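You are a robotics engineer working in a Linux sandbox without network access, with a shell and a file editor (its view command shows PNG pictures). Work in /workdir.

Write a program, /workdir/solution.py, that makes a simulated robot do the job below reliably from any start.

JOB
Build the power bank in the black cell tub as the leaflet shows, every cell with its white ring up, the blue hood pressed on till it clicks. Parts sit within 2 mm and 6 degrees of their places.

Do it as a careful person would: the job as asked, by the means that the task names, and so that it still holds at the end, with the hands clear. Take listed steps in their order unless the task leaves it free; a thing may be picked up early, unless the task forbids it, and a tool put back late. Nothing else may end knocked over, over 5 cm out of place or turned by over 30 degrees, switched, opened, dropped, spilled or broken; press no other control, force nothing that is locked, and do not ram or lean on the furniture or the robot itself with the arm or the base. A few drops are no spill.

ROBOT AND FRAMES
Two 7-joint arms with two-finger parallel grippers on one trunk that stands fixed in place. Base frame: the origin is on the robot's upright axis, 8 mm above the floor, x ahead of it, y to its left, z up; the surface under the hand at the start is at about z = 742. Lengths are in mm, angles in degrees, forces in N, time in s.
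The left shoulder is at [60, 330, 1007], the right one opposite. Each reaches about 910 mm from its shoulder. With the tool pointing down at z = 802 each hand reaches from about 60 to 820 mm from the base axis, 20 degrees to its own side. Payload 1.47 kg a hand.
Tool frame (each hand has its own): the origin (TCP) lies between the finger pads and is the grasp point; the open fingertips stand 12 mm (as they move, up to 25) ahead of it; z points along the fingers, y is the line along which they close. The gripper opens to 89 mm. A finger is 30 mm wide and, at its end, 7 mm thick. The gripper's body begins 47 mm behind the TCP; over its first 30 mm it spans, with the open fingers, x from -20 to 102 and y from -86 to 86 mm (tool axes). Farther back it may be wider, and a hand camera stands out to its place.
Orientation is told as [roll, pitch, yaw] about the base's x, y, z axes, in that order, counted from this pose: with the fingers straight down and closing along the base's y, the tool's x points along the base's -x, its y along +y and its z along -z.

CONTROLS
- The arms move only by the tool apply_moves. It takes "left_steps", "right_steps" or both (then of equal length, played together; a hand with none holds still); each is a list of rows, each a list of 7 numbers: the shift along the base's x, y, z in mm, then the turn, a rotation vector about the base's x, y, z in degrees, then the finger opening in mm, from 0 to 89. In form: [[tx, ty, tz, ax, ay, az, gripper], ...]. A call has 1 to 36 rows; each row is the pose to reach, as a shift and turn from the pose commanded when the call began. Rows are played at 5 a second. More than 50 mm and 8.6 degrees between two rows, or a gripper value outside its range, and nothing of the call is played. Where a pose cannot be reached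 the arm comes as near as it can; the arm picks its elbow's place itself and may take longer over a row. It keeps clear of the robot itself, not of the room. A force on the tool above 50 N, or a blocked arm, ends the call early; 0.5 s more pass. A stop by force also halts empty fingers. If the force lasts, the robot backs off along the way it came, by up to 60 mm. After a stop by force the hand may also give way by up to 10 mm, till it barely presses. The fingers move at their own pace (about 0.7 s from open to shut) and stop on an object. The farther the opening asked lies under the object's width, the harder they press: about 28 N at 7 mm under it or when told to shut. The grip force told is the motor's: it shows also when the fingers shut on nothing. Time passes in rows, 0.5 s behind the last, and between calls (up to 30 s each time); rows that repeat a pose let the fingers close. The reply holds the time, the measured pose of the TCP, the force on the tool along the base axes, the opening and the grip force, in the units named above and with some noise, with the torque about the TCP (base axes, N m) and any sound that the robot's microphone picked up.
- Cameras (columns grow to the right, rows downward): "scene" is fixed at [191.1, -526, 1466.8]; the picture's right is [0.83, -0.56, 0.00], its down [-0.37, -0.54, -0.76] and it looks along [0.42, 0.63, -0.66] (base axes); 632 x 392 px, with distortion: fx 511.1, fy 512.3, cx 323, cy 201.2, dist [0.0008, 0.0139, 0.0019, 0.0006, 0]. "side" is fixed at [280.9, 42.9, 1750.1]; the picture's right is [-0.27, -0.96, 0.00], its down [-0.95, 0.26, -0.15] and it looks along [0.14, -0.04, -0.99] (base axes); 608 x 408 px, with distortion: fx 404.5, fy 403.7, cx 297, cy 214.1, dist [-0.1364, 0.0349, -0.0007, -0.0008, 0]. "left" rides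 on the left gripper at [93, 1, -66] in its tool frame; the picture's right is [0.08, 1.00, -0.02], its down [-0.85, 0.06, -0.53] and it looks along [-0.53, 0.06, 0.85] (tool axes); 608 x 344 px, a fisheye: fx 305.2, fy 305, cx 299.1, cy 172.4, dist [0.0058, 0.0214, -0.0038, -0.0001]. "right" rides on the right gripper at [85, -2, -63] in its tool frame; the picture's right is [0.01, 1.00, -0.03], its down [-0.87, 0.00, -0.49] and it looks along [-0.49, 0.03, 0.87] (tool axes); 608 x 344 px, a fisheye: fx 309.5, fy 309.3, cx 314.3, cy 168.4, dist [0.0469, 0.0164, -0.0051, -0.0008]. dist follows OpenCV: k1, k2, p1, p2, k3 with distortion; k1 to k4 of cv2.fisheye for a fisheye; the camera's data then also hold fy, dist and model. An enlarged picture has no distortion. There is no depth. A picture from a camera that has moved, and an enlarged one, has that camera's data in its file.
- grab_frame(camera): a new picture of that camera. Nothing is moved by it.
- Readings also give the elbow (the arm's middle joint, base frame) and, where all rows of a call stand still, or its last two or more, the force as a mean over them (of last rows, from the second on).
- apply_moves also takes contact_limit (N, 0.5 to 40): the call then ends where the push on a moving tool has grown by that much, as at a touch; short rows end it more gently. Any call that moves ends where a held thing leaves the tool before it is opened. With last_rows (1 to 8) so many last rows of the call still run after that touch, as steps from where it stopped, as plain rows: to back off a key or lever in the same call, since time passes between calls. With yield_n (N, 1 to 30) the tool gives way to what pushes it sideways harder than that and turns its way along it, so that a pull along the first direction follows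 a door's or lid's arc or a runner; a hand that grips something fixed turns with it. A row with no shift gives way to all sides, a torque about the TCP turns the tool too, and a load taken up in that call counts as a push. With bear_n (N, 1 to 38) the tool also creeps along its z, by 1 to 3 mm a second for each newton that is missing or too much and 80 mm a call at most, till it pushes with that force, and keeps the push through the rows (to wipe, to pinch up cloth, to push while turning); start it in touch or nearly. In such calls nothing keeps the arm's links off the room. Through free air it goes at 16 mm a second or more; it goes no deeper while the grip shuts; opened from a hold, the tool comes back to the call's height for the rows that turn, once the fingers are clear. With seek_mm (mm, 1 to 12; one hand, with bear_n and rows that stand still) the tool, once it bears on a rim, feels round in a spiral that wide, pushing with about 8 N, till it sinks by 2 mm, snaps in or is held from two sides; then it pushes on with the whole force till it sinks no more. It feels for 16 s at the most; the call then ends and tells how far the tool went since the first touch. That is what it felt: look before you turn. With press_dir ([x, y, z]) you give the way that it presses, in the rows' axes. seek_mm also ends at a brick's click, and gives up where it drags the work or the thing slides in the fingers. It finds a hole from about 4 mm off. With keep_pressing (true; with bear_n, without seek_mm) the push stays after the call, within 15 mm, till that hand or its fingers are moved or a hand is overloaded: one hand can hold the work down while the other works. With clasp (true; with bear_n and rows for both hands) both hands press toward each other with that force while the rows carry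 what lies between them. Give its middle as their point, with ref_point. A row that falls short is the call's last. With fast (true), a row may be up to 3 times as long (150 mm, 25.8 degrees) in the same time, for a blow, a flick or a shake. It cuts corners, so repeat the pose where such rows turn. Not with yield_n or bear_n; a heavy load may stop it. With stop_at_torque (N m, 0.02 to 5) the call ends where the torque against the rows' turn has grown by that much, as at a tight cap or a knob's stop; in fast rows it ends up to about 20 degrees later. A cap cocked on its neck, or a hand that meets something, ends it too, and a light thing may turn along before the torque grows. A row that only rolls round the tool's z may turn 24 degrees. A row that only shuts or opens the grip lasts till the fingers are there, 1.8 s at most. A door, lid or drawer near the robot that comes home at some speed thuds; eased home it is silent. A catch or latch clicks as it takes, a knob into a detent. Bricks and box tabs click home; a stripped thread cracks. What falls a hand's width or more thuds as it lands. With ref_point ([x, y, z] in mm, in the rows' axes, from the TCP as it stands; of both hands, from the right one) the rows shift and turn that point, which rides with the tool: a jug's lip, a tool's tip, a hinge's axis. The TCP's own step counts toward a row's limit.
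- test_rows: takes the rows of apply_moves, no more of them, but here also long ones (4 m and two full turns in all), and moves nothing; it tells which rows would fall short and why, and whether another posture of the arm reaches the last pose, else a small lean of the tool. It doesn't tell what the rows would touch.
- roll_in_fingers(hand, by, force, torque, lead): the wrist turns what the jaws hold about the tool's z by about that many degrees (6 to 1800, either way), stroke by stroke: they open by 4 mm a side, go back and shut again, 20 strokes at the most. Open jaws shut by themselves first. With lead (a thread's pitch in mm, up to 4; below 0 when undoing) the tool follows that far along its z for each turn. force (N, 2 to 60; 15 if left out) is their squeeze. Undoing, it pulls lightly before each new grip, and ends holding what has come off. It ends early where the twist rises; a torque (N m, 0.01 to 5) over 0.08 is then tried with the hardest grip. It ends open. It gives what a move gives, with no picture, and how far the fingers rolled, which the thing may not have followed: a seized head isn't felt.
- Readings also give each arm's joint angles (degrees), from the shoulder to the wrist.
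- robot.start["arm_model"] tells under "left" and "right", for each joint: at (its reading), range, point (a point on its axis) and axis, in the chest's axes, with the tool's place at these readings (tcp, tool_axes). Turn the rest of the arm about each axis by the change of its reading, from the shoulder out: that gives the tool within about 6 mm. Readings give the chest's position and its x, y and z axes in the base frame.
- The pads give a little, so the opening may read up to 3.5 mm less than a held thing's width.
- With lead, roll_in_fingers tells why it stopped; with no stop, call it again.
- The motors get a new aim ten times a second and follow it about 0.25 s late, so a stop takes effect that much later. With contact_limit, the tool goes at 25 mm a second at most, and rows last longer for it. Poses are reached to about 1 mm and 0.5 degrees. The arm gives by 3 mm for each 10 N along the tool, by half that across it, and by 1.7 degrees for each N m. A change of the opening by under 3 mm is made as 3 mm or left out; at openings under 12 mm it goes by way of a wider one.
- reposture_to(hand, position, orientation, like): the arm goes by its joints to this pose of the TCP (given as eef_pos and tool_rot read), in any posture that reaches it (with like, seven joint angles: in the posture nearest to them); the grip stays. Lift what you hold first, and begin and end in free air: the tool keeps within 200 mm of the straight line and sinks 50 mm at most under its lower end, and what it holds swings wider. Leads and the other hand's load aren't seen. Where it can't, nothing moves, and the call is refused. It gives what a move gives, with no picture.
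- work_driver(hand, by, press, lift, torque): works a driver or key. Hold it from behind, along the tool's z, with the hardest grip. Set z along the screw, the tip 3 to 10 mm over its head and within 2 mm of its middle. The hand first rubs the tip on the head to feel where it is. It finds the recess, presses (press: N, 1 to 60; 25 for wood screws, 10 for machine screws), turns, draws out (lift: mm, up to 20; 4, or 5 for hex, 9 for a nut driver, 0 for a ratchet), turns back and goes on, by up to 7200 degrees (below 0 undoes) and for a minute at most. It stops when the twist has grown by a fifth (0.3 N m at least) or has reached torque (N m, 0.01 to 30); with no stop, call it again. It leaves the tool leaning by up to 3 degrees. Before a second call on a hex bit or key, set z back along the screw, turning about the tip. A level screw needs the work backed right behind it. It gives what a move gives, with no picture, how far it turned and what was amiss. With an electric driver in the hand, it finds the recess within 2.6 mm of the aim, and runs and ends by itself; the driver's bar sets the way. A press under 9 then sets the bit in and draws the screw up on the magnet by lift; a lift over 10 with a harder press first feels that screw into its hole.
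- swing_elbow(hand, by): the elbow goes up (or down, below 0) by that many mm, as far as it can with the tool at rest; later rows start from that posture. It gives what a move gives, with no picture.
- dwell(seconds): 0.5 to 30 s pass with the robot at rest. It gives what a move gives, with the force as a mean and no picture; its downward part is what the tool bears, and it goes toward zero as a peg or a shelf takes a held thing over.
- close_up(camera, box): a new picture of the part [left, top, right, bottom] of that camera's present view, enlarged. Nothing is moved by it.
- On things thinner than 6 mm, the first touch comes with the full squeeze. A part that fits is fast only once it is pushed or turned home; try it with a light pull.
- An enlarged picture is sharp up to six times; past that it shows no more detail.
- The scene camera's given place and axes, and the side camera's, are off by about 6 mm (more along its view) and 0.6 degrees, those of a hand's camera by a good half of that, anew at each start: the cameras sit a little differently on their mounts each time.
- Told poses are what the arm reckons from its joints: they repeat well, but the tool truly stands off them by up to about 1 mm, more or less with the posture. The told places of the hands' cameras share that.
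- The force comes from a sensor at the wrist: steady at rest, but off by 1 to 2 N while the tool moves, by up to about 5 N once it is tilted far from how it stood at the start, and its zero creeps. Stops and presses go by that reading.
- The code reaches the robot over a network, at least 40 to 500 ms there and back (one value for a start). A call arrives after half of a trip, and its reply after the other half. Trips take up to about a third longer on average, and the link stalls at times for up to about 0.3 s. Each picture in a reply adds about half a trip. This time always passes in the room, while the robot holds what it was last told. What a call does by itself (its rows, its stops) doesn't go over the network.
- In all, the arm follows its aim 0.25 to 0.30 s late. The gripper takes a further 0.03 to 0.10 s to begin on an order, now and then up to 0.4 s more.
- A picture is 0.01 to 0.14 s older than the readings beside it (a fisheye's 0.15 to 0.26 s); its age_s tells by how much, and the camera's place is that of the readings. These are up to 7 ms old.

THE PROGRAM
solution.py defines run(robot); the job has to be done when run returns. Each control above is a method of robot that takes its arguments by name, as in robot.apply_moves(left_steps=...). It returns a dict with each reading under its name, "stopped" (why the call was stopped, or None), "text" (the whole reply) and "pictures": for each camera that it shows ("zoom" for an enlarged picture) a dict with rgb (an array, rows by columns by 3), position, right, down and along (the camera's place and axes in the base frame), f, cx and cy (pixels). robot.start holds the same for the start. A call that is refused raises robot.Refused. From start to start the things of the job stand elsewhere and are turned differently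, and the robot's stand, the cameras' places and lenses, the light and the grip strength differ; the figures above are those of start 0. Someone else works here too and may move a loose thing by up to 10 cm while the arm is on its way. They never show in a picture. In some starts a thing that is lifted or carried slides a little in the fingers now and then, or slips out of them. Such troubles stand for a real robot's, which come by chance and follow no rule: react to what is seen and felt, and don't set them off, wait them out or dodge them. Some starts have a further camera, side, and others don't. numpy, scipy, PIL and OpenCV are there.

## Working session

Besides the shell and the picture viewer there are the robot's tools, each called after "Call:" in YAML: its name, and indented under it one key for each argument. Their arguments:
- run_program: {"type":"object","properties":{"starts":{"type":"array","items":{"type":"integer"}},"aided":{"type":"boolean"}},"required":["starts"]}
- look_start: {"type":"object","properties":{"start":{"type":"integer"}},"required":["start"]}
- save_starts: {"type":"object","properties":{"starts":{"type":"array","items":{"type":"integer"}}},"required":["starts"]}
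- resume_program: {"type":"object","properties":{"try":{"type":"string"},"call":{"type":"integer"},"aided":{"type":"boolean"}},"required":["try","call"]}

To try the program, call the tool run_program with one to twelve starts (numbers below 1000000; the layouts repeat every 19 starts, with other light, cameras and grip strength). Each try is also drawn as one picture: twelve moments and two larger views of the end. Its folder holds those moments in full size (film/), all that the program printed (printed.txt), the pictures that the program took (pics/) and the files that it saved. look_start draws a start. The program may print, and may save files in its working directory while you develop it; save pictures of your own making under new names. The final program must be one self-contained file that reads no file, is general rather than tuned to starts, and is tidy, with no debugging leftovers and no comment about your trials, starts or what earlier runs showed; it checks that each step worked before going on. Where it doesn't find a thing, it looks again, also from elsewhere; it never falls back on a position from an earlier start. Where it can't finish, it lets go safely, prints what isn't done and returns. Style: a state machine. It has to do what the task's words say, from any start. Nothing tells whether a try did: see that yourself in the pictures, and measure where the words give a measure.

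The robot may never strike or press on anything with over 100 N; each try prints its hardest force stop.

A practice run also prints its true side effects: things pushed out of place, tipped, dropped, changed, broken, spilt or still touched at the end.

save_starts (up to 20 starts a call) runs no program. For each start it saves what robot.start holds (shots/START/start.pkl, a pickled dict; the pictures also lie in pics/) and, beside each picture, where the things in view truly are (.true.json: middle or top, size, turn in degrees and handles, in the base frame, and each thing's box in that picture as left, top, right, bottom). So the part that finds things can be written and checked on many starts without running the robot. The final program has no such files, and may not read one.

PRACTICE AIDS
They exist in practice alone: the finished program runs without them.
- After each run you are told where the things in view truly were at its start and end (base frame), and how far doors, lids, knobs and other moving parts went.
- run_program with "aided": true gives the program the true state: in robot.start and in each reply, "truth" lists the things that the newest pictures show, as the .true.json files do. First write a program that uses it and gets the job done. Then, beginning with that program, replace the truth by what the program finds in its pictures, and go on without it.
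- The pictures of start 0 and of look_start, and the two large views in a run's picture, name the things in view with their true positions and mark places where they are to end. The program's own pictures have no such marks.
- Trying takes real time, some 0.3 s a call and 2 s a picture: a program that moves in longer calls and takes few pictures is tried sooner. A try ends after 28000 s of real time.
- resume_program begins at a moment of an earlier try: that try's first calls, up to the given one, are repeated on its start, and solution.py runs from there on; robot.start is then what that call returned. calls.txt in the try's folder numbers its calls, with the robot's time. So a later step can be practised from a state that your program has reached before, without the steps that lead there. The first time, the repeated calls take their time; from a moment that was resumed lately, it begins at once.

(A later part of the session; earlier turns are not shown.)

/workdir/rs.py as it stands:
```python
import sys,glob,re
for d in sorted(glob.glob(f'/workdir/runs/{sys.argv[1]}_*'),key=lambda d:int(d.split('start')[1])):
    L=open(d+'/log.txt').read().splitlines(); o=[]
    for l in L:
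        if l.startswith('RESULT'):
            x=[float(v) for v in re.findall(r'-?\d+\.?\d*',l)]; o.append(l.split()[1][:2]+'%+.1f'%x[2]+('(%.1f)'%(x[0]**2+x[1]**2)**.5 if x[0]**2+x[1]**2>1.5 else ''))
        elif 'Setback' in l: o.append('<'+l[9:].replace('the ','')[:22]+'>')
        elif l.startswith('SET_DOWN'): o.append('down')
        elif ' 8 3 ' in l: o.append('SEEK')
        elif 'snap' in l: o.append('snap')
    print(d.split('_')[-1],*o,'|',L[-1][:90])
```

Call:
run_program:
  starts: [0,2,3,4]
  aided: true

```text
start 0: the program ran to its end; ended at 783 s after 504 calls; force stops 0; side effects: none; picture: runs/014_start0/film.png
truly, at the start (base frame, mm): black cell tub middle [608.0, 87.0, 757.0], turned 49.0 degrees; green round cell middle [342.0, 144.0, 781.0], turned -13.0 degrees; green round cell middle [341.0, 95.0, 781.0], turned -177.0 degrees; green round cell middle [391.0, 143.0, 781.0], turned 111.0 degrees; green round cell middle [390.0, 94.0, 781.0], turned 145.0 degrees; green round cell middle [439.0, 142.0, 781.0], turned -88.0 degrees; green round cell middle [439.0, 93.0, 781.0], turned 118.0 degrees; white contact frame middle [344.0, -8.0, 753.0], turned 93.0 degrees; power board middle [416.0, -35.0, 761.0], turned -97.0 degrees; charge gauge middle [471.0, -18.0, 759.0], turned -97.0 degrees; orange push button middle [465.0, -67.0, 762.0], turned 152.0 degrees; blue hood middle [572.0, -183.0, 767.0], turned 43.0 degrees; grey board rest middle [410.0, -34.0, 749.0], turned -97.0 degrees; grey cell rack middle [390.0, 119.0, 752.0], turned -91.0 degrees
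truly, at the end (base frame, mm): black cell tub middle [607.0, 88.0, 757.0], turned 49.0 degrees; green round cell middle [629.0, 97.0, 778.0], turned -34.0 degrees; green round cell middle [615.0, 81.0, 778.0], turned -122.0 degrees; green round cell middle [601.0, 66.0, 778.0], turned 69.0 degrees; green round cell middle [613.0, 111.0, 778.0], turned 105.0 degrees; green round cell middle [599.0, 95.0, 778.0], turned -121.0 degrees; green round cell middle [586.0, 79.0, 778.0], turned -7.0 degrees; white contact frame middle [607.0, 88.0, 811.0], turned 49.0 degrees; power board middle [608.0, 88.0, 820.0], turned 49.0 degrees; charge gauge middle [608.0, 75.0, 819.0], turned -131.0 degrees; orange push button middle [624.0, 95.0, 822.0], turned 35.0 degrees; blue hood middle [607.0, 88.0, 788.0], turned 49.0 degrees
The power bank is built.

start 2: the program ran to its end; ended at 588 s after 413 calls; force stops 0; side effects: none; picture: runs/014_start2/film.png
truly, at the start (base frame, mm): black cell tub middle [254.0, 133.0, 771.0], turned 54.0 degrees; green round cell middle [393.0, 144.0, 794.0], turned 27.0 degrees; green round cell middle [414.0, 103.0, 794.0], turned -86.0 degrees; green round cell middle [434.0, 165.0, 794.0], turned -124.0 degrees; green round cell middle [455.0, 124.0, 794.0], turned 16.0 degrees; green round cell middle [476.0, 186.0, 794.0], turned 144.0 degrees; green round cell middle [497.0, 145.0, 794.0], turned 19.0 degrees; white contact frame middle [302.0, -85.0, 768.0], turned 98.0 degrees; power board middle [368.0, -108.0, 776.0], turned -91.0 degrees; charge gauge middle [423.0, -85.0, 774.0], turned -91.0 degrees; orange push button middle [422.0, -136.0, 777.0], turned -70.0 degrees; blue hood middle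 [524.0, -54.0, 780.0], turned 103.0 degrees; grey board rest middle [362.0, -108.0, 764.0], turned -91.0 degrees; grey cell rack middle [445.0, 145.0, 767.0], turned -63.0 degrees; leaflet middle [770.0, -15.0, 884.0], turned -94.0 degrees
truly, at the end (base frame, mm): black cell tub middle [256.0, 132.0, 771.0], turned 60.0 degrees; green round cell middle [238.0, 121.0, 791.0], turned 26.0 degrees; green round cell middle [247.0, 137.0, 791.0], turned -109.0 degrees; green round cell middle [257.0, 155.0, 791.0], turned -133.0 degrees; green round cell middle [255.0, 111.0, 791.0], turned -24.0 degrees; green round cell middle [265.0, 128.0, 791.0], turned 175.0 degrees; green round cell middle [274.0, 145.0, 791.0], turned 25.0 degrees; white contact frame middle [302.0, -85.0, 768.0], turned 98.0 degrees; power board middle [368.0, -108.0, 776.0], turned -91.0 degrees; charge gauge middle [423.0, -85.0, 774.0], turned -91.0 degrees; orange push button middle [422.0, -136.0, 777.0], turned -70.0 degrees; blue hood middle [524.0, -54.0, 780.0], turned 103.0 degrees; grey cell rack middle [444.0, 145.0, 767.0], turned -64.0 degrees
truly, parts that move: light switch rocker turns from -7 (shut) to 7 (open) degrees: 7 at the start, 7 to 7 on the way, 7 at the end
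Setback: the frame isn't where it was
Setback: the frame isn't where it was
Not done: frame, board, gauge, button, hood - not found: frame

start 3: the program ran to its end; ended at 664 s after 381 calls; force stops 0; side effects: none; picture: runs/014_start3/film.png
truly, at the start (base frame, mm): black cell tub middle [575.0, -55.0, 757.0], turned 81.0 degrees; green round cell middle [358.0, 124.0, 779.0], turned 77.0 degrees; green round cell middle [358.0, 78.0, 779.0], turned -110.0 degrees; green round cell middle [403.0, 124.0, 779.0], turned -80.0 degrees; green round cell middle [404.0, 78.0, 779.0], turned 122.0 degrees; green round cell middle [429.0, 139.0, 779.0], turned 102.0 degrees; green round cell middle [449.0, 79.0, 779.0], turned 176.0 degrees; white contact frame middle [368.0, -152.0, 753.0], turned 60.0 degrees; power board middle [413.0, -194.0, 761.0], turned 151.0 degrees; charge gauge middle [469.0, -213.0, 759.0], turned -133.0 degrees; orange push button middle [434.0, -251.0, 761.0], turned -45.0 degrees; blue hood middle [625.0, 87.0, 766.0], turned 10.0 degrees; grey cell rack middle [403.0, 101.0, 752.0], turned -90.0 degrees; grey board rest middle [409.0, -190.0, 749.0], turned -133.0 degrees; leaflet middle [762.0, -135.0, 872.0], turned -98.0 degrees
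truly, at the end (base frame, mm): black cell tub middle [575.0, -55.0, 757.0], turned 81.0 degrees; green round cell middle [588.0, -38.0, 777.0], turned 2.0 degrees; green round cell middle [585.0, -57.0, 777.0], turned 159.0 degrees; green round cell middle [582.0, -76.0, 777.0], turned -88.0 degrees; green round cell middle [565.0, -54.0, 777.0], turned 26.0 degrees; green round cell middle [569.0, -35.0, 777.0], turned 70.0 degrees; green round cell middle [562.0, -73.0, 777.0], turned 159.0 degrees; white contact frame middle [575.0, -55.0, 811.0], turned 81.0 degrees; power board middle [413.0, -194.0, 761.0], turned 151.0 degrees; charge gauge middle [469.0, -213.0, 759.0], turned -133.0 degrees; orange push button middle [434.0, -251.0, 761.0], turned -45.0 degrees; blue hood middle [625.0, 87.0, 766.0], turned 10.0 degrees; grey cell rack middle [403.0, 101.0, 752.0], turned -90.0 degrees; grey parts rest middle [523.0, -704.0, 749.0], turned -65.0 degrees
Setback: the frame slipped out of the fingers
Setback: the frame isn't where it was
Not done: frame, board, gauge, button, hood - not found: tub

start 4: the program ran to its end; ended at 463 s after 333 calls; force stops 0; side effects: none; picture: runs/014_start4/film.png
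truly, at the start (base frame, mm): black cell tub middle [467.0, 130.0, 774.0], turned 158.0 degrees; green round cell middle [625.0, 99.0, 798.0], turned 140.0 degrees; green round cell middle [613.0, 51.0, 798.0], turned -107.0 degrees; green round cell middle [672.0, 87.0, 798.0], turned -163.0 degrees; green round cell middle [660.0, 39.0, 798.0], turned 33.0 degrees; green round cell middle [720.0, 75.0, 798.0], turned -162.0 degrees; green round cell middle [708.0, 27.0, 798.0], turned -32.0 degrees; white contact frame middle [403.0, -127.0, 769.0], turned 92.0 degrees; power board middle [459.0, -148.0, 777.0], turned 85.0 degrees; charge gauge middle [507.0, -118.0, 775.0], turned -91.0 degrees; orange push button middle [506.0, -166.0, 777.0], turned 65.0 degrees; blue hood middle [654.0, -63.0, 784.0], turned 110.0 degrees; grey board rest middle [452.0, -140.0, 765.0], turned -91.0 degrees; grey cell rack middle [666.0, 63.0, 769.0], turned -104.0 degrees; leaflet middle [867.0, -115.0, 898.0], turned -101.0 degrees
truly, at the end (base frame, mm): black cell tub middle [467.0, 129.0, 774.0], turned 157.0 degrees; green round cell middle [482.0, 111.0, 795.0], turned -98.0 degrees; green round cell middle [463.0, 120.0, 795.0], turned -33.0 degrees; green round cell middle [444.0, 127.0, 795.0], turned -107.0 degrees; green round cell middle [490.0, 130.0, 795.0], turned 102.0 degrees; green round cell middle [720.0, 75.0, 798.0], turned -162.0 degrees; green round cell middle [708.0, 28.0, 798.0], turned -32.0 degrees; white contact frame middle [403.0, -127.0, 769.0], turned 92.0 degrees; power board middle [459.0, -148.0, 777.0], turned 85.0 degrees; charge gauge middle [507.0, -118.0, 775.0], turned -91.0 degrees; orange push button middle [506.0, -166.0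, 777.0], turned 65.0 degrees; blue hood middle [654.0, -63.0, 784.0], turned 110.0 degrees; grey cell rack middle [666.0, 63.0, 769.0], turned -104.0 degrees; leaflet middle [867.0, -115.0, 898.0], turned -101.0 degrees; grey board rest middle [452.0, -140.0, 765.0], turned -91.0 degrees
Setback: the arm fell short
Setback: the arm fell short
Setback: the arm fell short
Setback: the arm fell short
Setback: the arm fell short
Setback: the arm fell short
Setback: the arm fell short
Setback: the arm fell short
Not done: cell, cell, frame, board, gauge, button, hood - the arm fell short
```

```bash
cd /workdir; python rs.py 014
```

```text
start0 ce+0.9(1.3) ce-0.9 ce-0.6 ce-0.2 ce-0.4 ce+0.4 fr+0.5 bo+0.1 ga+0.6 down down down bu-0.2 down down ho+1.5(1.5) snap | The power bank is built.
start2 ce+0.3 ce-1.0 ce+0.2 ce+0.9 ce-0.1 SEEK ce+1.0(2.0) <frame isn't where it w> <frame isn't where it w> | Not done: frame, board, gauge, button, hood - not found: frame
start3 ce-0.6 ce-1.0 ce-1.3 ce+0.1 ce-0.3 ce+0.3 <frame slipped out of f> SEEK <frame isn't where it w> | Not done: frame, board, gauge, button, hood - not found: tub
start4 <cell slipped out of fi> down down ce+0.3 ce-0.0 ce+0.2 ce-0.2 <arm fell short> <arm fell short> <arm fell short> <arm fell short> <arm fell short> <arm fell short> <arm fell short> <arm fell short> <arm fell short> <arm fell short> | Not done: cell, cell, frame, board, gauge, button, hood - the arm fell short
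```

```bash
cd /workdir && ls && wc -l src/* && cat mk.sh && cat src/10_* src/20_*
```

```text
a.py
cal1.py
cal8.pkl
dbg.py
dims.py
dims2.py
dims3.py
ed.py
ev_survey.py
lg.sh
mk.sh
mont.py
off.py
old
ortho.py
pics
rs.py
runs
shots
solution.py
src
start0
summ.py
t_prop.py
t_q.py
t_survey.py
xlib.py
   97 src/10_geometry.py
   94 src/20_shapes.py
  303 src/30_vision.py
  210 src/40_arm.py
  345 src/50_bench.py
  167 src/60_plan.py
  267 src/70_build.py
 1483 total
#!/bin/sh
cd /workdir; if [ "$1" = final ]; then cat src/*.py > solution.py; else cat src/*.py dbg.py $1 > solution.py; fi; python -c "import solution"
"""Builds the power bank: six cells, contact frame, board, gauge, button and hood go onto the cell tub.

Lengths are in mm and angles in degrees. A pose is a 4 x 4 matrix in the base frame. Each part's own
frame has its origin in the middle of its foot and z up, as the part stands in the finished bank.
"""
import contextlib
import copy
import enum
import functools
import itertools
from collections import namedtuple

import cv2
import numpy as np
from scipy import ndimage
from scipy.optimize import least_squares
from scipy.spatial.transform import Rotation

X, Y, Z = np.eye(3)
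HANDS = ("left", "right")
DOWN = np.diag([-1.0, 1.0, -1.0])


# ---------------------------------------------------------------- geometry

def turn(vector):
    return Rotation.from_rotvec(np.asarray(vector, float), degrees=True).as_matrix()


def turn_vector(matrix):
    return Rotation.from_matrix(matrix[:3, :3]).as_rotvec(degrees=True)


def pose(position=(0, 0, 0), axes=np.eye(3)):
    result = np.eye(4)
    result[:3, :3], result[:3, 3] = axes, position
    return result


def inverse(p):
    return pose(-p[:3, :3].T @ p[:3, 3], p[:3, :3].T)


def apply(p, points):
    return np.asarray(points, float) @ p[:3, :3].T + p[:3, 3]


def shifted(p, by):
    return pose(p[:3, 3] + by, p[:3, :3])


def unit(v):
    return v / np.maximum(np.linalg.norm(v, axis=-1, keepdims=True), 1e-9)


def length(v):
    return float(np.linalg.norm(v))


def angle_between(a, b):
    return float(np.degrees(np.arccos(np.clip(unit(a) @ unit(b), -1, 1))))


def heading(v):
    return float(np.degrees(np.arctan2(v[1], v[0])))


def swing(a, b):
    """The rotation vector of the shortest turn from direction a to direction b."""
    return unit(np.cross(a, b)) * angle_between(a, b)


def rounded_rectangle(half_x, half_y, radius):
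    steps = 9 if radius > 2 else 3
    corners = []
    for quarter, (sx, sy) in enumerate([(1, 1), (-1, 1), (-1, -1), (1, -1)]):
        a = (quarter + np.linspace(0.002, 0.998, steps)) * np.pi / 2
        middle = [sx * (half_x - radius), sy * (half_y - radius)]
        corners.append(middle + radius * np.c_[np.cos(a), np.sin(a)])
    return np.concatenate(corners)


def box(low, high, place=np.eye(4)):
    """A box as five rows: its three axes, its middle and its half sizes."""
    low, high = np.minimum(low, high), np.maximum(low, high)
    return np.vstack([place[:3, :3].T, apply(place, (low + high) / 2), (high - low) / 2])


def box_gaps(first, second):
    """For each box of the first list: a lower bound on its distance to the boxes of the second."""
    a, b = np.broadcast_arrays(np.array(first)[:, None], np.array(second)[None])
    crossed = np.cross(a[:, :, :3, None], b[:, :, None, :3]).reshape(*a.shape[:2], 9, 3)
    axes = np.concatenate([a[:, :, :3], b[:, :, :3], unit(crossed + 1e-7)], axis=2)
    gaps = np.abs(axes @ (a[:, :, 3] - b[:, :, 3])[..., None])
    for c in (a, b):
        gaps -= np.abs(axes @ c[:, :, :3].swapaxes(2, 3)) @ c[:, :, 4, :, None]
    return gaps[..., 0].max(2).min(1)


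# ---------------------------------------------------------------- the parts' shapes

# A body is an upright prism whose outline shows against its background by its hue. A mark is a flat
# figure that is told from its surroundings by its hue. Both are rounded rectangles seen from above.
Body = namedtuple("Body", "hue x y half_x half_y radius foot top bevel")
Mark = namedtuple("Mark", "hue x y half_x half_y radius z facing", defaults=(1,))

CELL_LENGTH, RACK_PITCH, RACK_FLOOR, FRAME_PLATE = 65.0, 48.1, 6.0, 7.3
POCKETS = [(x, y) for y in (10.2, -10.2) for x in (-20.4, 0.0, 20.4)]
PORTS = [(-17.0, 10.0), (2.0, 10.0)]
GAUGE_SEAT, BUTTON_SEAT = (-10.0, -8.5), (16.0, -7.0)


def fence(hue, x, y, half_x, half_y, foot, top, wall=1.3):
    return [Body(hue, x + s * (half_x - wall / 2), y, wall / 2, half_y, 0.2, foot, top, 0.25) for s in (-1, 1)] \
        + [Body(hue, x, y + s * (half_y - wall / 2), half_x, wall / 2, 0.2, foot, top, 0.25) for s in (-1, 1)]


DRAWINGS = {
    "tub": [Body("dark", 0, 0, 34.5, 24.3, 3.0, 0, 8.8, 0.4), Body("dark", 0, 0, 32.6, 22.4, 1.1, 1.0, 30.0, 0.4)]
    + [Mark("dark", x, y, 9.45, 9.45, 4.1, 29.8) for x, y in POCKETS]
    + [Mark("bright", x, y, 4.55, 4.55, 4.55, 3.2) for x, y in POCKETS],
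    "cell": [Body("green", 0, 0, 9.2, 9.2, 9.2, 0, 64.7, 0.6), Mark("white", 0, 0, 7.0, 7.0, 7.0, 64.9)],
    "ring": [Body(None, 0, 0, 9.2, 9.2, 9.2, -3, 0, 0.6), Mark("white", 0, 0, 7.0, 7.0, 7.0, -0.1)],
    "frame": [Body("bright", 0, 0, 32.45, 22.25, 1.8, 0, 7.0, 0.4), Mark("grey", 0, 0, 3.5, 6.7, 0.1, 7.3)]
    + [Mark("grey", 0, y, 25.0, 3.5, 0.1, 7.3) for y in (-10.2, 10.2)] + fence("bright", 0, 0, 29.6, 19.6, 7.0, 9.2),
    "board": [Body(None, 0, 0, 28.0, 18.0, 1.3, 0, 1.6, 0.1), Mark("green", 0, 0, 27.9, 17.9, 1.3, 1.6),
              Body(None, 20.0, 10.5, 4.3, 4.3, 1.0, 1.6, 5.6, 0.3)]
    + [Body("bright", x, y, 6.6, 2.9, 0.5, 1.6, 11.6, 0.2) for x, y in PORTS]
    + [Mark("blue", x, y + 1.06, 5.35, 1.03, 0.1, 11.6) for x, y in PORTS]
    + fence("black", *GAUGE_SEAT, 12.55, 7.05, 1.6, 4.3) + fence("black", *BUTTON_SEAT, 7.05, 7.05, 1.6, 4.3),
    "gauge": [Body("bright", 0, 0, 11.0, 5.5, 0.5, 0, 7.5, 0.2), Mark("dark", 0, 0, 10.43, 4.94, 0.1, 7.5)]
    + [Mark("bright", 4.78 * x, 0, 1.52, 3.0, 0.5, 7.5) for x in (-1.5, -0.5, 0.5, 1.5)],
    "button": [Body("orange", 0, 0, 5.5, 5.5, 5.5, 0, 7.9, 0.6), Body("orange", 0, 0, 3.7, 3.7, 3.7, 7.0, 12.6, 0.7)],
    "hood": [Body("blue", 0, 0, 34.5, 24.3, 2.9, 0, 74.6, 0.45), Mark("dark", 0, 0, 33.0, 22.9, 1.5, 0, -1)]
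    + [Mark("hole", x, y, 7.85, 4.1, 0.5, 74.1) for x, y in PORTS]
    + [Mark("hole", *GAUGE_SEAT, 9.6, 3.9, 0.5, 74.1), Mark("hole", *BUTTON_SEAT, 4.95, 4.95, 4.95, 74.1)],
}


def moved_drawing(drawing, x, y, z):
    heights = {Body: ("foot", "top"), Mark: ("z",)}
    return [item._replace(x=item.x + x, y=item.y + y, **{name: getattr(item, name) + z for name in heights[type(item)]})
            for item in drawing]


class Prism:
    """A body at a given scale: its corners, and the planes that bound it."""

    def __init__(self, body, scale=1.0):
        self.hue = body.hue
        x, y, half_x, half_y, radius, foot, top, bevel = np.array(body[1:], float) * scale
        wide = rounded_rectangle(half_x, half_y, radius) + [x, y]
        narrow = (wide - [x, y]) * [1 - bevel / half_x, 1 - bevel / half_y] + [x, y]
        layers = [(narrow, foot), (wide, foot + bevel), (wide, top - bevel), (narrow, top)]
        self.corners = np.concatenate([np.c_[ring, np.full(len(ring), z)] for ring, z in layers])
        a = np.linspace(0, 2 * np.pi, 16 if radius > 2 else 4, endpoint=False)
        self.normals = np.r_[np.c_[np.cos(a), np.sin(a), 0 * a], [Z, -Z]]
        self.offsets = (self.corners @ self.normals.T).max(0)

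    def pierce(self, eye, points, grow=0.0):
        """Where the rays from the eye enter the prism (1 is at the point); infinite for those that miss."""
        slope = (points - eye) @ self.normals.T
        slope[np.abs(slope) < 1e-9] = 1e-9
        at = (self.offsets + grow - self.normals @ eye) / slope
        enter = np.where(slope < 0, at, 0).max(1)
        leave = np.where(slope > 0, at, np.inf).min(1)
        return np.where(enter < leave, enter, np.inf)


class Shape:
    def __init__(self, drawing, scale):
        self.prisms = [Prism(item, scale) for item in drawing if isinstance(item, Body)]
        self.marks = []
        for mark in (item for item in drawing if isinstance(item, Mark)):
            ring = rounded_rectangle(mark.half_x, mark.half_y, mark.radius) + [mark.x, mark.y]
            self.marks.append((mark.hue, np.c_[ring, np.full(len(ring), mark.z)] * scale, mark.facing))
        self.corners = np.concatenate([prism.corners for prism in self.prisms])
        low, high = self.corners.min(0), self.corners.max(0)
        self.middle, self.half, self.height = (low + high) / 2, (high - low) / 2, high[2]
        self.size = 2 * length(self.half)

    def boxes(self, place):
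        return [box(prism.corners.min(0), prism.corners.max(0), place) for prism in self.prisms]

    def blinds(self, place):
        return [(prism, place) for prism in self.prisms]

    def resting(self, x, y, level, axes):
        """The pose with these axes, the middle over x, y and the lowest point on the level."""
        middle = axes @ self.middle
        return pose([x - middle[0], y - middle[1], level - (self.corners @ axes[2]).min()], axes)
```

```bash
cd /workdir && cat src/30_* src/40_*
```

```text
# ---------------------------------------------------------------- pictures and model fitting

def hue_value(hue, rgb):
    """How much a colour is of the given hue; a clear edge makes a step of about 1."""
    r, g, b = rgb[..., 0], rgb[..., 1], rgb[..., 2]
    total = r + g + b + 24
    if hue in ("bright", "dark", "grey"):
        return np.log(total) * {"bright": 4.0, "dark": -5.0, "grey": -16.0}[hue]
    if hue in ("green", "white"):
        return (g - r) / total * (12.0 if hue == "green" else -10.0)
    if hue == "black":
        return -3.0 * np.log(g + 8)
    if hue == "hole":
        return -3.0 * np.log(np.maximum(b - r, 0) + 12)
    return (b - r if hue == "blue" else r - g) / total * 8.0


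class View:
    """A picture with its camera's pose. Blinds are (prism, pose) pairs that may hide what is looked for."""

    def __init__(self, picture, camera, blinds=()):
        self.picture, self.camera, self.blinds = picture, camera, list(blinds)
        self.rgb = picture["rgb"].astype(np.float32)
        self.f = picture["f"]
        self.focal = np.array([self.f, picture.get("fy", self.f)])
        self.centre = np.array([picture["cx"], picture["cy"]])
        self.fisheye = np.array(picture["dist"], float) if picture.get("model") == "fisheye" else None
        self.extent = np.array(self.rgb.shape[1::-1])

    @property
    def eye(self):
        return self.camera[:3, 3]

    def behind(self, blinds):
        twin = copy.copy(self)
        twin.blinds = self.blinds + blinds
        return twin

    def project(self, points):
        q = (np.asarray(points, float) - self.eye) @ self.camera[:3, :3]
        if self.fisheye is None:
            return q[..., :2] / np.maximum(q[..., 2:], 1e-3) * self.focal + self.centre
        off = np.maximum(np.linalg.norm(q[..., :2], axis=-1, keepdims=True), 1e-9)
        a = np.minimum(np.arctan2(off, q[..., 2:]), 1.4)
        bent = a * (1 + sum(k * a ** (2 * i + 2) for i, k in enumerate(self.fisheye)))
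        return q[..., :2] / off * bent * self.focal + self.centre

    def rays(self, pixels):
        flat = (np.asarray(pixels, float).reshape(-1, 2) - self.centre) / self.focal
        if self.fisheye is not None:
            flat = cv2.fisheye.undistortPoints(flat[:, None], np.eye(3), self.fisheye)[:, 0]
        return unit(np.c_[flat, np.ones(len(flat))]) @ self.camera[:3, :3].T

    def on_level(self, pixels, z):
        rays = self.rays(pixels)
        return self.eye + rays * ((z - self.eye[2]) / np.minimum(rays[:, 2:], -1e-3))

    def shows(self, pixels, border=3):
        return ((pixels >= border) & (pixels < self.extent - 1 - border)).all(-1)

    def pixels_per_mm(self, point):
        reach = point - self.eye
        return self.f / (reach @ self.camera[:3, 2] if self.fisheye is None else length(reach))

    def sample(self, pixels, image=None):
        pixels = pixels.astype(np.float32)
        return cv2.remap(self.rgb if image is None else image, pixels[..., 0], pixels[..., 1],
                         cv2.INTER_LINEAR, borderMode=cv2.BORDER_REPLICATE)


Edges = namedtuple("Edges", "points pixels normals hues figures")


def walk(view, loop, spacing):
    """Evenly spaced points of a closed convex line, with its outward normals in the picture."""
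    loop = np.r_[loop, loop[:1]]
    flat = view.project(loop)
    steps = np.diff(flat, axis=0)
    run = np.r_[0, np.cumsum(np.linalg.norm(steps, axis=1) + 1e-9)]
    count = int(np.clip(run[-1] / spacing, 8, 240))
    at = (np.arange(count) + 0.5) * run[-1] / count
    side = np.searchsorted(run, at) - 1
    share = ((at - run[side]) / (run[side + 1] - run[side]))[:, None]
    normals = unit(steps[side] @ [[0, 1], [-1, 0]])
    normals *= np.sign(((flat[side] - flat.mean(0)) * normals).sum())
    return loop[side] * (1 - share) + loop[side + 1] * share, normals


def visible_edges(view, shape, place, count=60):
    """Points on the outlines and marks of a shape that the view should show."""
    spacing = max(2.5, shape.size * view.pixels_per_mm(place[:3, 3]) / count)
    back = inverse(place)
    eye = apply(back, view.eye)
    figures = []
    for index, prism in enumerate(shape.prisms):
        if prism.hue:
            corners = apply(place, prism.corners)
            hull = cv2.convexHull(view.project(corners).astype(np.float32), returnPoints=False)[:, 0]
            figures.append((*walk(view, corners[hull], spacing), prism.hue, index))
    for index, (hue, loop, facing) in enumerate(shape.marks, len(shape.prisms)):
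        if unit(eye - loop[0])[2] * facing > 0.2:
            figures.append((*walk(view, apply(place, loop), spacing), hue, index))
    points, normals = (np.concatenate([figure[i] for figure in figures]) for i in (0, 1))
    hues, owner = (np.concatenate([[figure[i]] * len(figure[0]) for figure in figures]) for i in (2, 3))
    pixels, local = view.project(points), apply(back, points)
    near = 1 - 1.2 / np.linalg.norm(points - view.eye, axis=1)
    seen = view.shows(pixels)
    for index, prism in enumerate(shape.prisms):
        enter = prism.pierce(eye, local)
        inside = (local @ prism.normals.T < prism.offsets + 0.2).all(1) & (owner >= len(shape.prisms))
        merges = (hues == prism.hue) & (owner < len(shape.prisms)) & np.isfinite(enter)
        seen &= (owner == index) | ~((enter < near) & ~inside | merges)
        sunk = inside & (local[:, 2] < prism.offsets[-2] - 5) & (eye[2] > local[:, 2])
        if sunk.any():
            mouth = eye + (local[sunk] - eye) * np.minimum(enter[sunk], 1)[:, None]
            middles = np.array([shape.marks[i - len(shape.prisms)][1].mean(0) for i in owner[sunk]])
            seen[sunk] &= np.abs(mouth - middles)[:, :2].max(1) < 8
    for prism, where in view.blinds:
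        back = inverse(where)
        seen &= prism.pierce(apply(back, view.eye), apply(back, points), 0.5) > 1
    return Edges(points[seen], pixels[seen], normals[seen], hues[seen], owner[seen])


def match_edges(view, edges, reach):
    """For each model edge point: how many pixels outward the picture has that edge, and how clear it is."""
    step = max(0.5, reach / 20)
    along = np.arange(-np.ceil(reach / step) - 6, np.ceil(reach / step) + 7) * step
    lines = edges.pixels[:, None] + edges.normals[:, None] * along[:, None]
    aside = edges.normals[:, None] @ [[0, 1], [-1, 0]]
    profile = np.mean([view.sample(lines + aside * k) for k in (-2, -1, 0, 1, 2)], 0)
    slope = np.linalg.norm(ndimage.gaussian_filter1d(profile, 1.6, axis=1, order=1), axis=2)
    profile = ndimage.uniform_filter1d(profile, 3, axis=1)
    value = np.zeros(slope.shape)
    for hue in set(edges.hues):
        value[edges.hues == hue] = hue_value(hue, profile[edges.hues == hue])
    contrast = value[:, :-10] - value[:, 10:]
    before, here, after, along = slope[:, 4:-6], slope[:, 5:-5], slope[:, 6:-4], along[5:-5]
    peak = here >= ndimage.maximum_filter1d(slope, 7, axis=1)[:, 5:-5]
    merit = np.where(peak, np.tanh(contrast), 0) * np.exp(-0.5 * (along / reach) ** 2)
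    best = np.arange(len(merit)), merit.argmax(1)
    fine = 0.5 * (after[best] - before[best]) / np.maximum(2 * here[best] - before[best] - after[best], 1e-6)
    clear = np.clip((contrast[best] - 0.25) / 0.5, 0, 1) * peak[best]
    return along[best[1]] + np.clip(fine, -1, 1) * step, clear


Fit = namedtuple("Fit", "pose score seen")
NO_FIT = Fit(None, 0.0, 0)


def fit_pose(views, shape, guess, spread, reaches=(2.0, 1.0, 0.5), axes=np.eye(3), start=None):
    """Moves a shape till its edges lie on those of the pictures.

    spread tells how far the guess may be off: three shifts and three turns, in the given axes.
    The shape's size and the glare round its edges are fitted along with the pose.
    The score is the share of the expected edges that were found.
    """
    place = (guess if start is None else start).copy()
    prior = np.r_[1 / np.asarray(spread, float), 2.0, 2.0, 1.2]
    bloom, score, count = np.zeros(3), 0.0, 0
    for reach in (*reaches, reaches[-1]):
        middle = apply(place, shape.middle)
        rows, gaps, weights, units, certain = [], [], [], [], []
        for view in views:
            edges = visible_edges(view, shape, place)
            if len(edges.points) < 8:
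                continue
            per_mm = view.pixels_per_mm(middle)
            gap, clear = match_edges(view, edges, max(2.5, reach * per_mm))
            moved = np.stack([view.project(edges.points + 0.1 * axis) - edges.pixels for axis in (X, Y, Z)], 1)
            shift = 10 * (moved * edges.normals[:, None]).sum(2)
            lighter = np.isin(edges.hues, ("bright", "white")) * 1.0 - np.isin(edges.hues, ("dark", "black"))
            coloured = np.isin(edges.hues, ("green", "blue", "orange"))
            lever = edges.points - middle
            rows.append(np.c_[shift @ axes, np.radians(np.cross(lever, shift)) @ axes, lighter, coloured,
                              (lever * shift).sum(1) / 100])
            gaps.append(gap)
            weights.append(clear)
            units.append(np.full(len(gap), max(per_mm, 4.0)))
            certain.append(np.where(edges.hues == "grey", 0.15, 1.0))
        if not rows:
            return NO_FIT
        rows, gaps, weights, units, certain = map(np.concatenate, (rows, gaps, weights, units, certain))
        gaps = gaps - rows[:, 6:] @ bloom
        state = np.r_[(middle - apply(guess, shape.middle)) @ axes, turn_vector(place @ inverse(guess)) @ axes, bloom]
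        change, trust = np.zeros(9), 40 * len(views) / len(gaps) / (0.25 + (0.04 * units) ** 2)
        for tolerance in np.geomspace(reach, max(reach / 5, 0.12), 6):
            w = trust * weights / (1 + ((gaps - rows @ change) / (tolerance * units)) ** 2) ** 2
            change = np.linalg.solve(rows.T @ (rows * w[:, None]) + np.diag(prior ** 2),
                                     rows.T @ (gaps * w) - state * prior ** 2)
        spin = turn(axes @ change[3:6])
        place = pose(middle + axes @ change[:3] + spin @ (place[:3, 3] - middle), spin @ place[:3, :3])
        bloom += change[6:]
        found = (weights > 0.2) & (np.abs(gaps - rows @ change) < 0.35 * units)
        score, count = np.average(found, weights=certain), len(gaps)
    return Fit(place, float(score), count)


def search(view, shape, guesses, radius, keep=3):
    """Slides each guess over the picture, up to radius away on its level; gives the best few poses."""
    grain = float(np.clip(shape.size / 45, 0.6, 1.6))
    per_mm = view.pixels_per_mm(guesses[0][:3, 3])
    shrink = min(1.0, 1.5 / (grain * per_mm))
    small = cv2.resize(view.rgb, None, fx=shrink, fy=shrink, interpolation=cv2.INTER_AREA)
    span = int(np.ceil(radius * per_mm * shrink))
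    windows, results = {}, []
    for guess in guesses:
        edges = visible_edges(view, shape, guess, 24)
        if len(edges.points) < 12:
            continue
        total = 0
        for hue in set(edges.hues):
            if hue not in windows:
                value = np.pad(hue_value(hue, cv2.GaussianBlur(small, (0, 0), 0.6)), span + 4, mode="edge")
                windows[hue] = np.lib.stride_tricks.sliding_window_view(value, (2 * span + 1,) * 2)
            at, out = (edges.pixels[edges.hues == hue] + 0.5) * shrink + 3.5, edges.normals[edges.hues == hue]
            inner, outer = np.rint(at - 1.3 * out).astype(int), np.rint(at + 1.1 * out).astype(int)
            step = windows[hue][inner[:, 1], inner[:, 0]] - windows[hue][outer[:, 1], outer[:, 0]]
            total = total + np.clip(step, -0.5, 1).sum(0)
        row, column = np.unravel_index(total.argmax(), total.shape)
        middle = apply(guess, shape.middle)
        pixel = view.project(middle) + np.array([column - span, row - span]) / shrink
        results.append((total.max() / (len(edges.points) + 4), shifted(guess, view.on_level(pixel, middle[2])[0] - middle)))
    return [place for _, place in sorted(results, key=lambda result: -result[0])[:keep]]


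class Plan:
    """A picture redrawn as a map of one level of the work area."""
    LOW, HIGH, GRAIN = np.array([160.0, -480.0]), np.array([960.0, 420.0]), 1.5

    def __init__(self, view, level, hidden=(), walls=()):
        x, y = np.meshgrid(*(np.arange(a, b, self.GRAIN) for a, b in zip(self.LOW, self.HIGH)), indexing="ij")
        self.points = np.dstack([x, y, np.full(x.shape, level)])
        pixels = view.project(self.points)
        mask = np.ones(view.rgb.shape[:2], np.uint8)
        for corners in [*hidden, *(apply(where, prism.corners) for prism, where in view.blinds)]:
            cv2.fillConvexPoly(mask, cv2.convexHull(np.rint(view.project(corners)).astype(np.int32)), 0)
        self.rgb = view.sample(pixels)
        self.open = view.shows(pixels) & (view.sample(pixels, cv2.erode(mask, np.ones((5, 5)))) > 0)
        for wall in walls:
            self.open &= (self.points - wall[3]) @ wall[0] < -wall[4, 0] - 3

    def patches(self, hue, size, count, near):
        """The places where a patch of that hue and size stands out most; those near the given point count more."""
        rgb = cv2.GaussianBlur(self.rgb, (0, 0), 0.8)
        if hue == "striped":
            value = 8 * np.sqrt(np.abs(cv2.cornerMinEigenVal(np.log(self.rgb[..., 2] + 20), 9)))
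        elif hue == "bright":
            value = np.log(rgb[..., 1:].min(2) + 8)
        elif hue == "dark":
            value = -np.log(cv2.erode(rgb, np.ones((5, 5))).max(2) + 8)
        elif hue == "green":
            value = np.clip(hue_value(hue, rgb), 1.0, 2.2) * np.clip(1 + 3 * hue_value(hue, rgb[..., ::-1]), 0, 1)
            value = np.maximum(value, 1.0)
        else:
            value = np.maximum(hue_value(hue, rgb), 1.3)
        cells = size / self.GRAIN
        window = np.ones((int(min(cells, 60) * 1.2) + 5,) * 2, np.uint8)
        peaks = cv2.morphologyEx(value, cv2.MORPH_TOPHAT, window) * self.open
        peaks = cv2.GaussianBlur(peaks, (0, 0), cells / 4, borderType=cv2.BORDER_CONSTANT)
        rows, columns = np.nonzero((peaks >= ndimage.maximum_filter(peaks, int(cells))) & (peaks > 0.03))
        points = self.points[rows, columns]
        merit = peaks[rows, columns] / (1 + (np.linalg.norm((points - near)[:, :2], axis=1) / 250) ** 2)
        return points[np.argsort(-merit)[:count]]

    def leaflet_foot(self):
        """The two ends of the nearest long, straight edge that has white paper behind it, or None."""
        low, high = self.rgb.min(2), self.rgb.max(2)
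        paper = (low > 0.55 * np.percentile(low[self.open], 98)) & (low > 0.68 * high) & self.open
        paper = cv2.morphologyEx(paper.astype(np.uint8), cv2.MORPH_CLOSE, np.ones((5, 5)))
        labels, _ = ndimage.label(paper)
        paper = (np.bincount(labels.ravel())[labels] * self.GRAIN ** 2 > 7000) & (labels > 0)
        first = paper.argmax(0)
        edge = self.points[first, np.arange(len(first)), :2][first * self.GRAIN > 300]
        best = edge[:0]
        for a in np.radians(np.arange(-35, 36)):
            depth = edge @ [np.cos(a), np.sin(a)]
            on_line = np.abs(depth[:, None] - depth) < 4
            if len(edge) and on_line.sum(1).max() > len(best):
                best = edge[on_line[on_line.sum(1).argmax()]]
        return (best[0], best[-1]) if len(best) * self.GRAIN > 150 else None


def white_rings(view, middle, half=130, grain=0.6):
    """The white rings with a green rim on the level of that middle, the clearest first."""
    x, y = np.meshgrid(*[np.arange(-half, half, grain)] * 2)
    points = middle + np.dstack([x, y, 0 * x])
    rgb = cv2.GaussianBlur(view.sample(view.project(points)), (0, 0), 0.7)
    red, green = np.log(rgb[..., 0] + 8), hue_value("green", rgb)
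    merit = np.zeros(red.shape)
    ways = [np.array([np.sin(a), np.cos(a)]) / grain for a in np.linspace(0, 2 * np.pi, 16, endpoint=False)]
    for radius in (5.6, 6.2, 6.8, 7.4, 8.0):
        total = 0
        for way in ways:
            inner, outer = (np.rint(way * (radius + off)).astype(int) for off in (-1.2, 1.0))
            step = np.minimum(3 * (np.roll(red, inner, (0, 1)) - np.roll(red, outer, (0, 1))),
                              2 * (np.roll(green, outer, (0, 1)) - np.roll(green, inner, (0, 1))))
            total = total + np.clip(step, -1, 1) / len(ways)
        merit = np.maximum(merit, total)
    smooth = cv2.GaussianBlur(merit, (0, 0), 1.0)
    peaks = (smooth >= ndimage.maximum_filter(smooth, int(20 / grain))) & (merit > 0.75)
    return points[peaks][np.argsort(-smooth[peaks])]


# ---------------------------------------------------------------- the arms

OPEN = 89.0


class Blocked(Exception):
    """A move can't be made, or was cut short."""


class Slipped(Exception):
    """The held part has left the fingers."""


class Stuck(Exception):
    """The job can't be carried on."""


def tip_reach(opening):
    """How far the fingertips stand ahead of the TCP; they swing on links."""
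    return np.sqrt(55.0 ** 2 - ((opening - 17.9) / 2) ** 2) - 29.9


def finger_spans(opening):
    """Both fingers' thin ends and thick roots, each as two opposite corners in the tool frame."""
    tip, half = tip_reach(opening), opening / 2
    return [([-15, side * half, tip - back], [15, side * (half + thick), tip - front])
            for thick, front, back in ((7, 0, 18), (15, 18, 45)) for side in (-1, 1)]


def lean_and_yaw(p):
    lean = swing(-Z, p[:3, 2])
    return lean, heading(-(turn(-lean) @ p[:3, 0]))


def between(start, end, stride, rounds=0):
    """Poses from start to end: the tool's lean and yaw change evenly, the yaw by the short way plus rounds."""
    (lean0, yaw0), (lean1, yaw1) = lean_and_yaw(start), lean_and_yaw(end)
    spin = (yaw1 - yaw0 + 180) % 360 - 180 + 360 * rounds
    way = end[:3, 3] - start[:3, 3]
    count = int(max(1, np.ceil(length(way) / stride), np.ceil((abs(spin) + length(lean1 - lean0)) / 7.5)))
    return [pose(start[:3, 3] + way * k, turn(lean0 + (lean1 - lean0) * k) @ turn(Z * (yaw0 + spin * k)) @ DOWN)
            for k in np.arange(1, count + 1) / count]


class Arm:
    def __init__(self, robot, name):
        self.robot, self.name, self.side = robot, name, 1 if name == "left" else -1
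        self.reading = robot.start
        self.shoulder = np.array(robot.start["chest position"]) + robot.start["arm_model"][name]["point"][0]
        self.aim, self.calm = self.tool, 1  # the commanded pose, averaged from the readings since the last stop
        self.opening, self.holding, self.load = OPEN, False, []
        self.lens = robot.start["pictures"].get(name) or robot.grab_frame(camera=name)["pictures"][name]
        self.told_mount = inverse(self.tool) @ self.told_camera(self.lens)
        self.mount = self.told_mount
        self.heard = ""

    @property
    def tool(self):
        axes = Rotation.from_euler("xyz", self.reading[self.name + "_tool_rot"], degrees=True).as_matrix()
        return pose(self.reading[self.name + "_eef_pos"], axes @ DOWN)

    @property
    def width(self):
        return self.reading[self.name + "_grip_width"]

    @property
    def force(self):
        return np.array(self.reading[self.name + "_contact_force"])

    def posture(self, p):
        """With the elbow up: the wrist's distance from the shoulder, its bend, and the tool's roll from its stop."""
        z = p[:3, 2]
        forearm = unit((p[:3, 3] - self.shoulder) * [1, 1, 0])
        for _ in range(4):
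            back = -unit(forearm - (forearm @ z) * z)
            wrist = p[:3, 3] - 247 * z + 76 * back - self.shoulder
            stretch = length(wrist)
            corner = np.arccos(np.clip((stretch ** 2 + 351 ** 2 - 298 ** 2) / (2 * 351 * stretch), -1, 1))
            slope = np.arcsin(wrist[2] / stretch) - corner - np.radians(12.75)
            forearm = unit(wrist * [1, 1, 0]) * np.cos(slope) + Z * np.sin(slope)
        roll = np.degrees(np.arctan2(np.cross(back, p[:3, 0]) @ z, back @ p[:3, 0])) % 360
        return stretch, angle_between(forearm, z), roll

    def strain(self, p):
        """0 for an easy pose, rising toward the arm's limits, infinite beyond them."""
        stretch, bend, roll = self.posture(p)
        margins = np.array([(640 - stretch) / 70, (stretch - 170) / 90, (bend - 18) / 20, (145 - bend) / 25,
                            (min(roll, 360 - roll) - 14) / 30])
        return np.inf if margins.min() < 0 else float((np.maximum(1 - margins, 0) ** 2).sum())

    def facing(self, position, roll):
        """The upright tool pose at that place, rolled that far from the stop at which the camera faces the shoulder."""
        yaw = heading(np.asarray(position) - self.shoulder) + self.side * roll
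        return pose(position, turn(Z * yaw) @ DOWN)

    def boxes(self, p, opening):
        """The hand as boxes: the fingers' ends first, then their roots, links, body, wrist and camera."""
        camera, links = self.told_mount[:3, 3], opening / 2 + 42
        spans = finger_spans(opening) + [
            ([-18, 12 - links, -47], [18, links - 12, tip_reach(opening) - 45]), ([-22, -links, -95], [22, links, -47]),
            ([-40, -55, -160], [40, 55, -77]), ([-50, -50, -300], [50, 50, -150]),
            (camera - [22, 22, 30], camera + [22, 22, 20]), ([30, -10, -150], [camera[0] + 5, 10, -80])]
        return [box(low, high, p) for low, high in spans]

    def rows(self, path):
        return [[*map(float, p[:3, 3] - self.aim[:3, 3]), *map(float, turn_vector(p @ inverse(self.aim))),
                 float(self.opening)] for p in path]

    def play(self, path, **options):
        """Runs through the poses; tells whether the arm was stopped on the way."""
        for first in range(0, len(path), 36):
            piece = path[first:first + 36]
            try:
                self.note(self.robot.apply_moves(**{self.name + "_steps": self.rows(piece)}, **options))
            except self.robot.Refused as refusal:
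                raise Blocked(str(refusal)) from refusal
            stopped, tool, goal = self.reading["stopped"], self.tool, piece[-1]
            miss, twist = tool[:3, 3] - goal[:3, 3], turn_vector(tool @ inverse(goal))
            short = length(miss) > 4 or length(twist) > 2.5
            self.calm = 1 if stopped or short else min(self.calm + 1, 10)
            self.aim = pose(goal[:3, 3] + miss / self.calm, turn(twist / self.calm) @ goal[:3, :3])
            if self.holding and self.width < self.holding:
                self.holding, self.load = False, []
                raise Slipped()
            if stopped or short:
                if options:
                    return True
                raise Blocked(stopped or "the arm fell short")
        return False

    def note(self, reply):
        self.reading = reply
        self.heard += " ".join(line for line in reply["text"].lower().splitlines() if line.startswith("heard"))

    def pause(self, seconds=0.5):
        self.note(self.robot.dwell(seconds=seconds))

    def line(self, *targets, stride=35.0, settle=0, **options):
        path = [self.aim]
        for target in targets:
            path += between(path[-1], target, stride)
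        return self.play(path[1:] + [path[-1]] * settle, **options)

    def back_off(self, by):
        """Rises from a push; the arm springs back meanwhile, so it gets less far than told."""
        with contextlib.suppress(Blocked):
            self.line(shifted(self.aim, by * Z), stride=8, settle=2)

    def grip(self, opening):
        self.opening = float(np.clip(opening, 0, OPEN))
        self.play([self.aim] * 3)

    def reaches(self, path):
        rows = self.rows(path[::-max(3, len(path) // 30)][::-1])
        return "fall short" not in self.robot.test_rows(**{self.name + "_steps": rows})["text"]

    def travel(self, target, height, settle=3):
        """Goes up to the height, across and down to the target, turning the way that the last joint allows."""
        up, over = (shifted(p, Z * max(0, height - p[2, 3])) for p in (self.aim, target))
        rise, sink = between(self.aim, up, 30), between(over, target, 30)
        roll = 180 - self.side * self.reading[self.name + "_joint angles"][6]

        def roll_miss(path):
            rolls = np.unwrap([roll] + [self.posture(p)[2] for p in path[::-2][::-1]], period=360)
            return abs(rolls[-1] - 180)

        ways = sorted((between(up, over, 22 if self.holding else 40, rounds) for rounds in (0, 1, -1)), key=roll_miss)
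        for way in ways[:2]:
            if self.reaches(rise + way + sink):
                self.play(rise + way + sink + [target] * settle)
                return
        self.line(shifted(up, 50 * Z))
        angles = Rotation.from_matrix(target[:3, :3] @ DOWN).as_euler("xyz", degrees=True)
        try:
            self.note(self.robot.reposture_to(hand=self.name, position=(over[:3, 3] + 50 * Z).tolist(),
                                              orientation=angles.tolist()))
        except self.robot.Refused as refusal:
            raise Blocked(str(refusal)) from refusal
        self.aim = self.tool
        self.line(target, settle=settle)

    @staticmethod
    def told_camera(picture):
        axes = Rotation.from_matrix(np.array([picture["right"], picture["down"], picture["along"]]).T)
        return pose(picture["position"], axes.as_matrix())

    def view(self, picture):
        tool = self.told_camera(picture) @ inverse(self.told_mount)
        fingers = []
        links = [([-15, side * self.width / 2, -60], [15, side * (self.width / 2 + 35), tip_reach(self.width) - 42])
                 for side in (-1, 1)]
        for low, high in finger_spans(self.width) + links:
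            (x, y, z), (half_x, half_y, half_z) = box(low, high)[3:]
            fingers.append((Prism(Body(None, x, y, half_x + 1, half_y, 0.1, z - half_z, z + half_z, 0.1)), tool))
        view = View(picture, tool @ self.mount, fingers + [(prism, tool @ hold) for prism, hold in self.load])
        view.tool = tool
        return view

    def look(self):
        return self.view(self.robot.grab_frame(camera=self.name)["pictures"][self.name])

    def close_up(self, point, size):
        """An enlarged picture of what lies within that size round the point."""
        wide = View(self.lens, self.tool @ self.mount)
        half = float(np.clip(size / 2 * wide.pixels_per_mm(point), 36, wide.extent.min() / 2 - 1))
        middle = np.clip(wide.project(point), half, wide.extent - half)
        frame = [int(v) for v in (*(middle - half), *(middle + half))]
        return self.view(self.robot.close_up(camera=self.name, box=frame)["pictures"]["zoom"])
```

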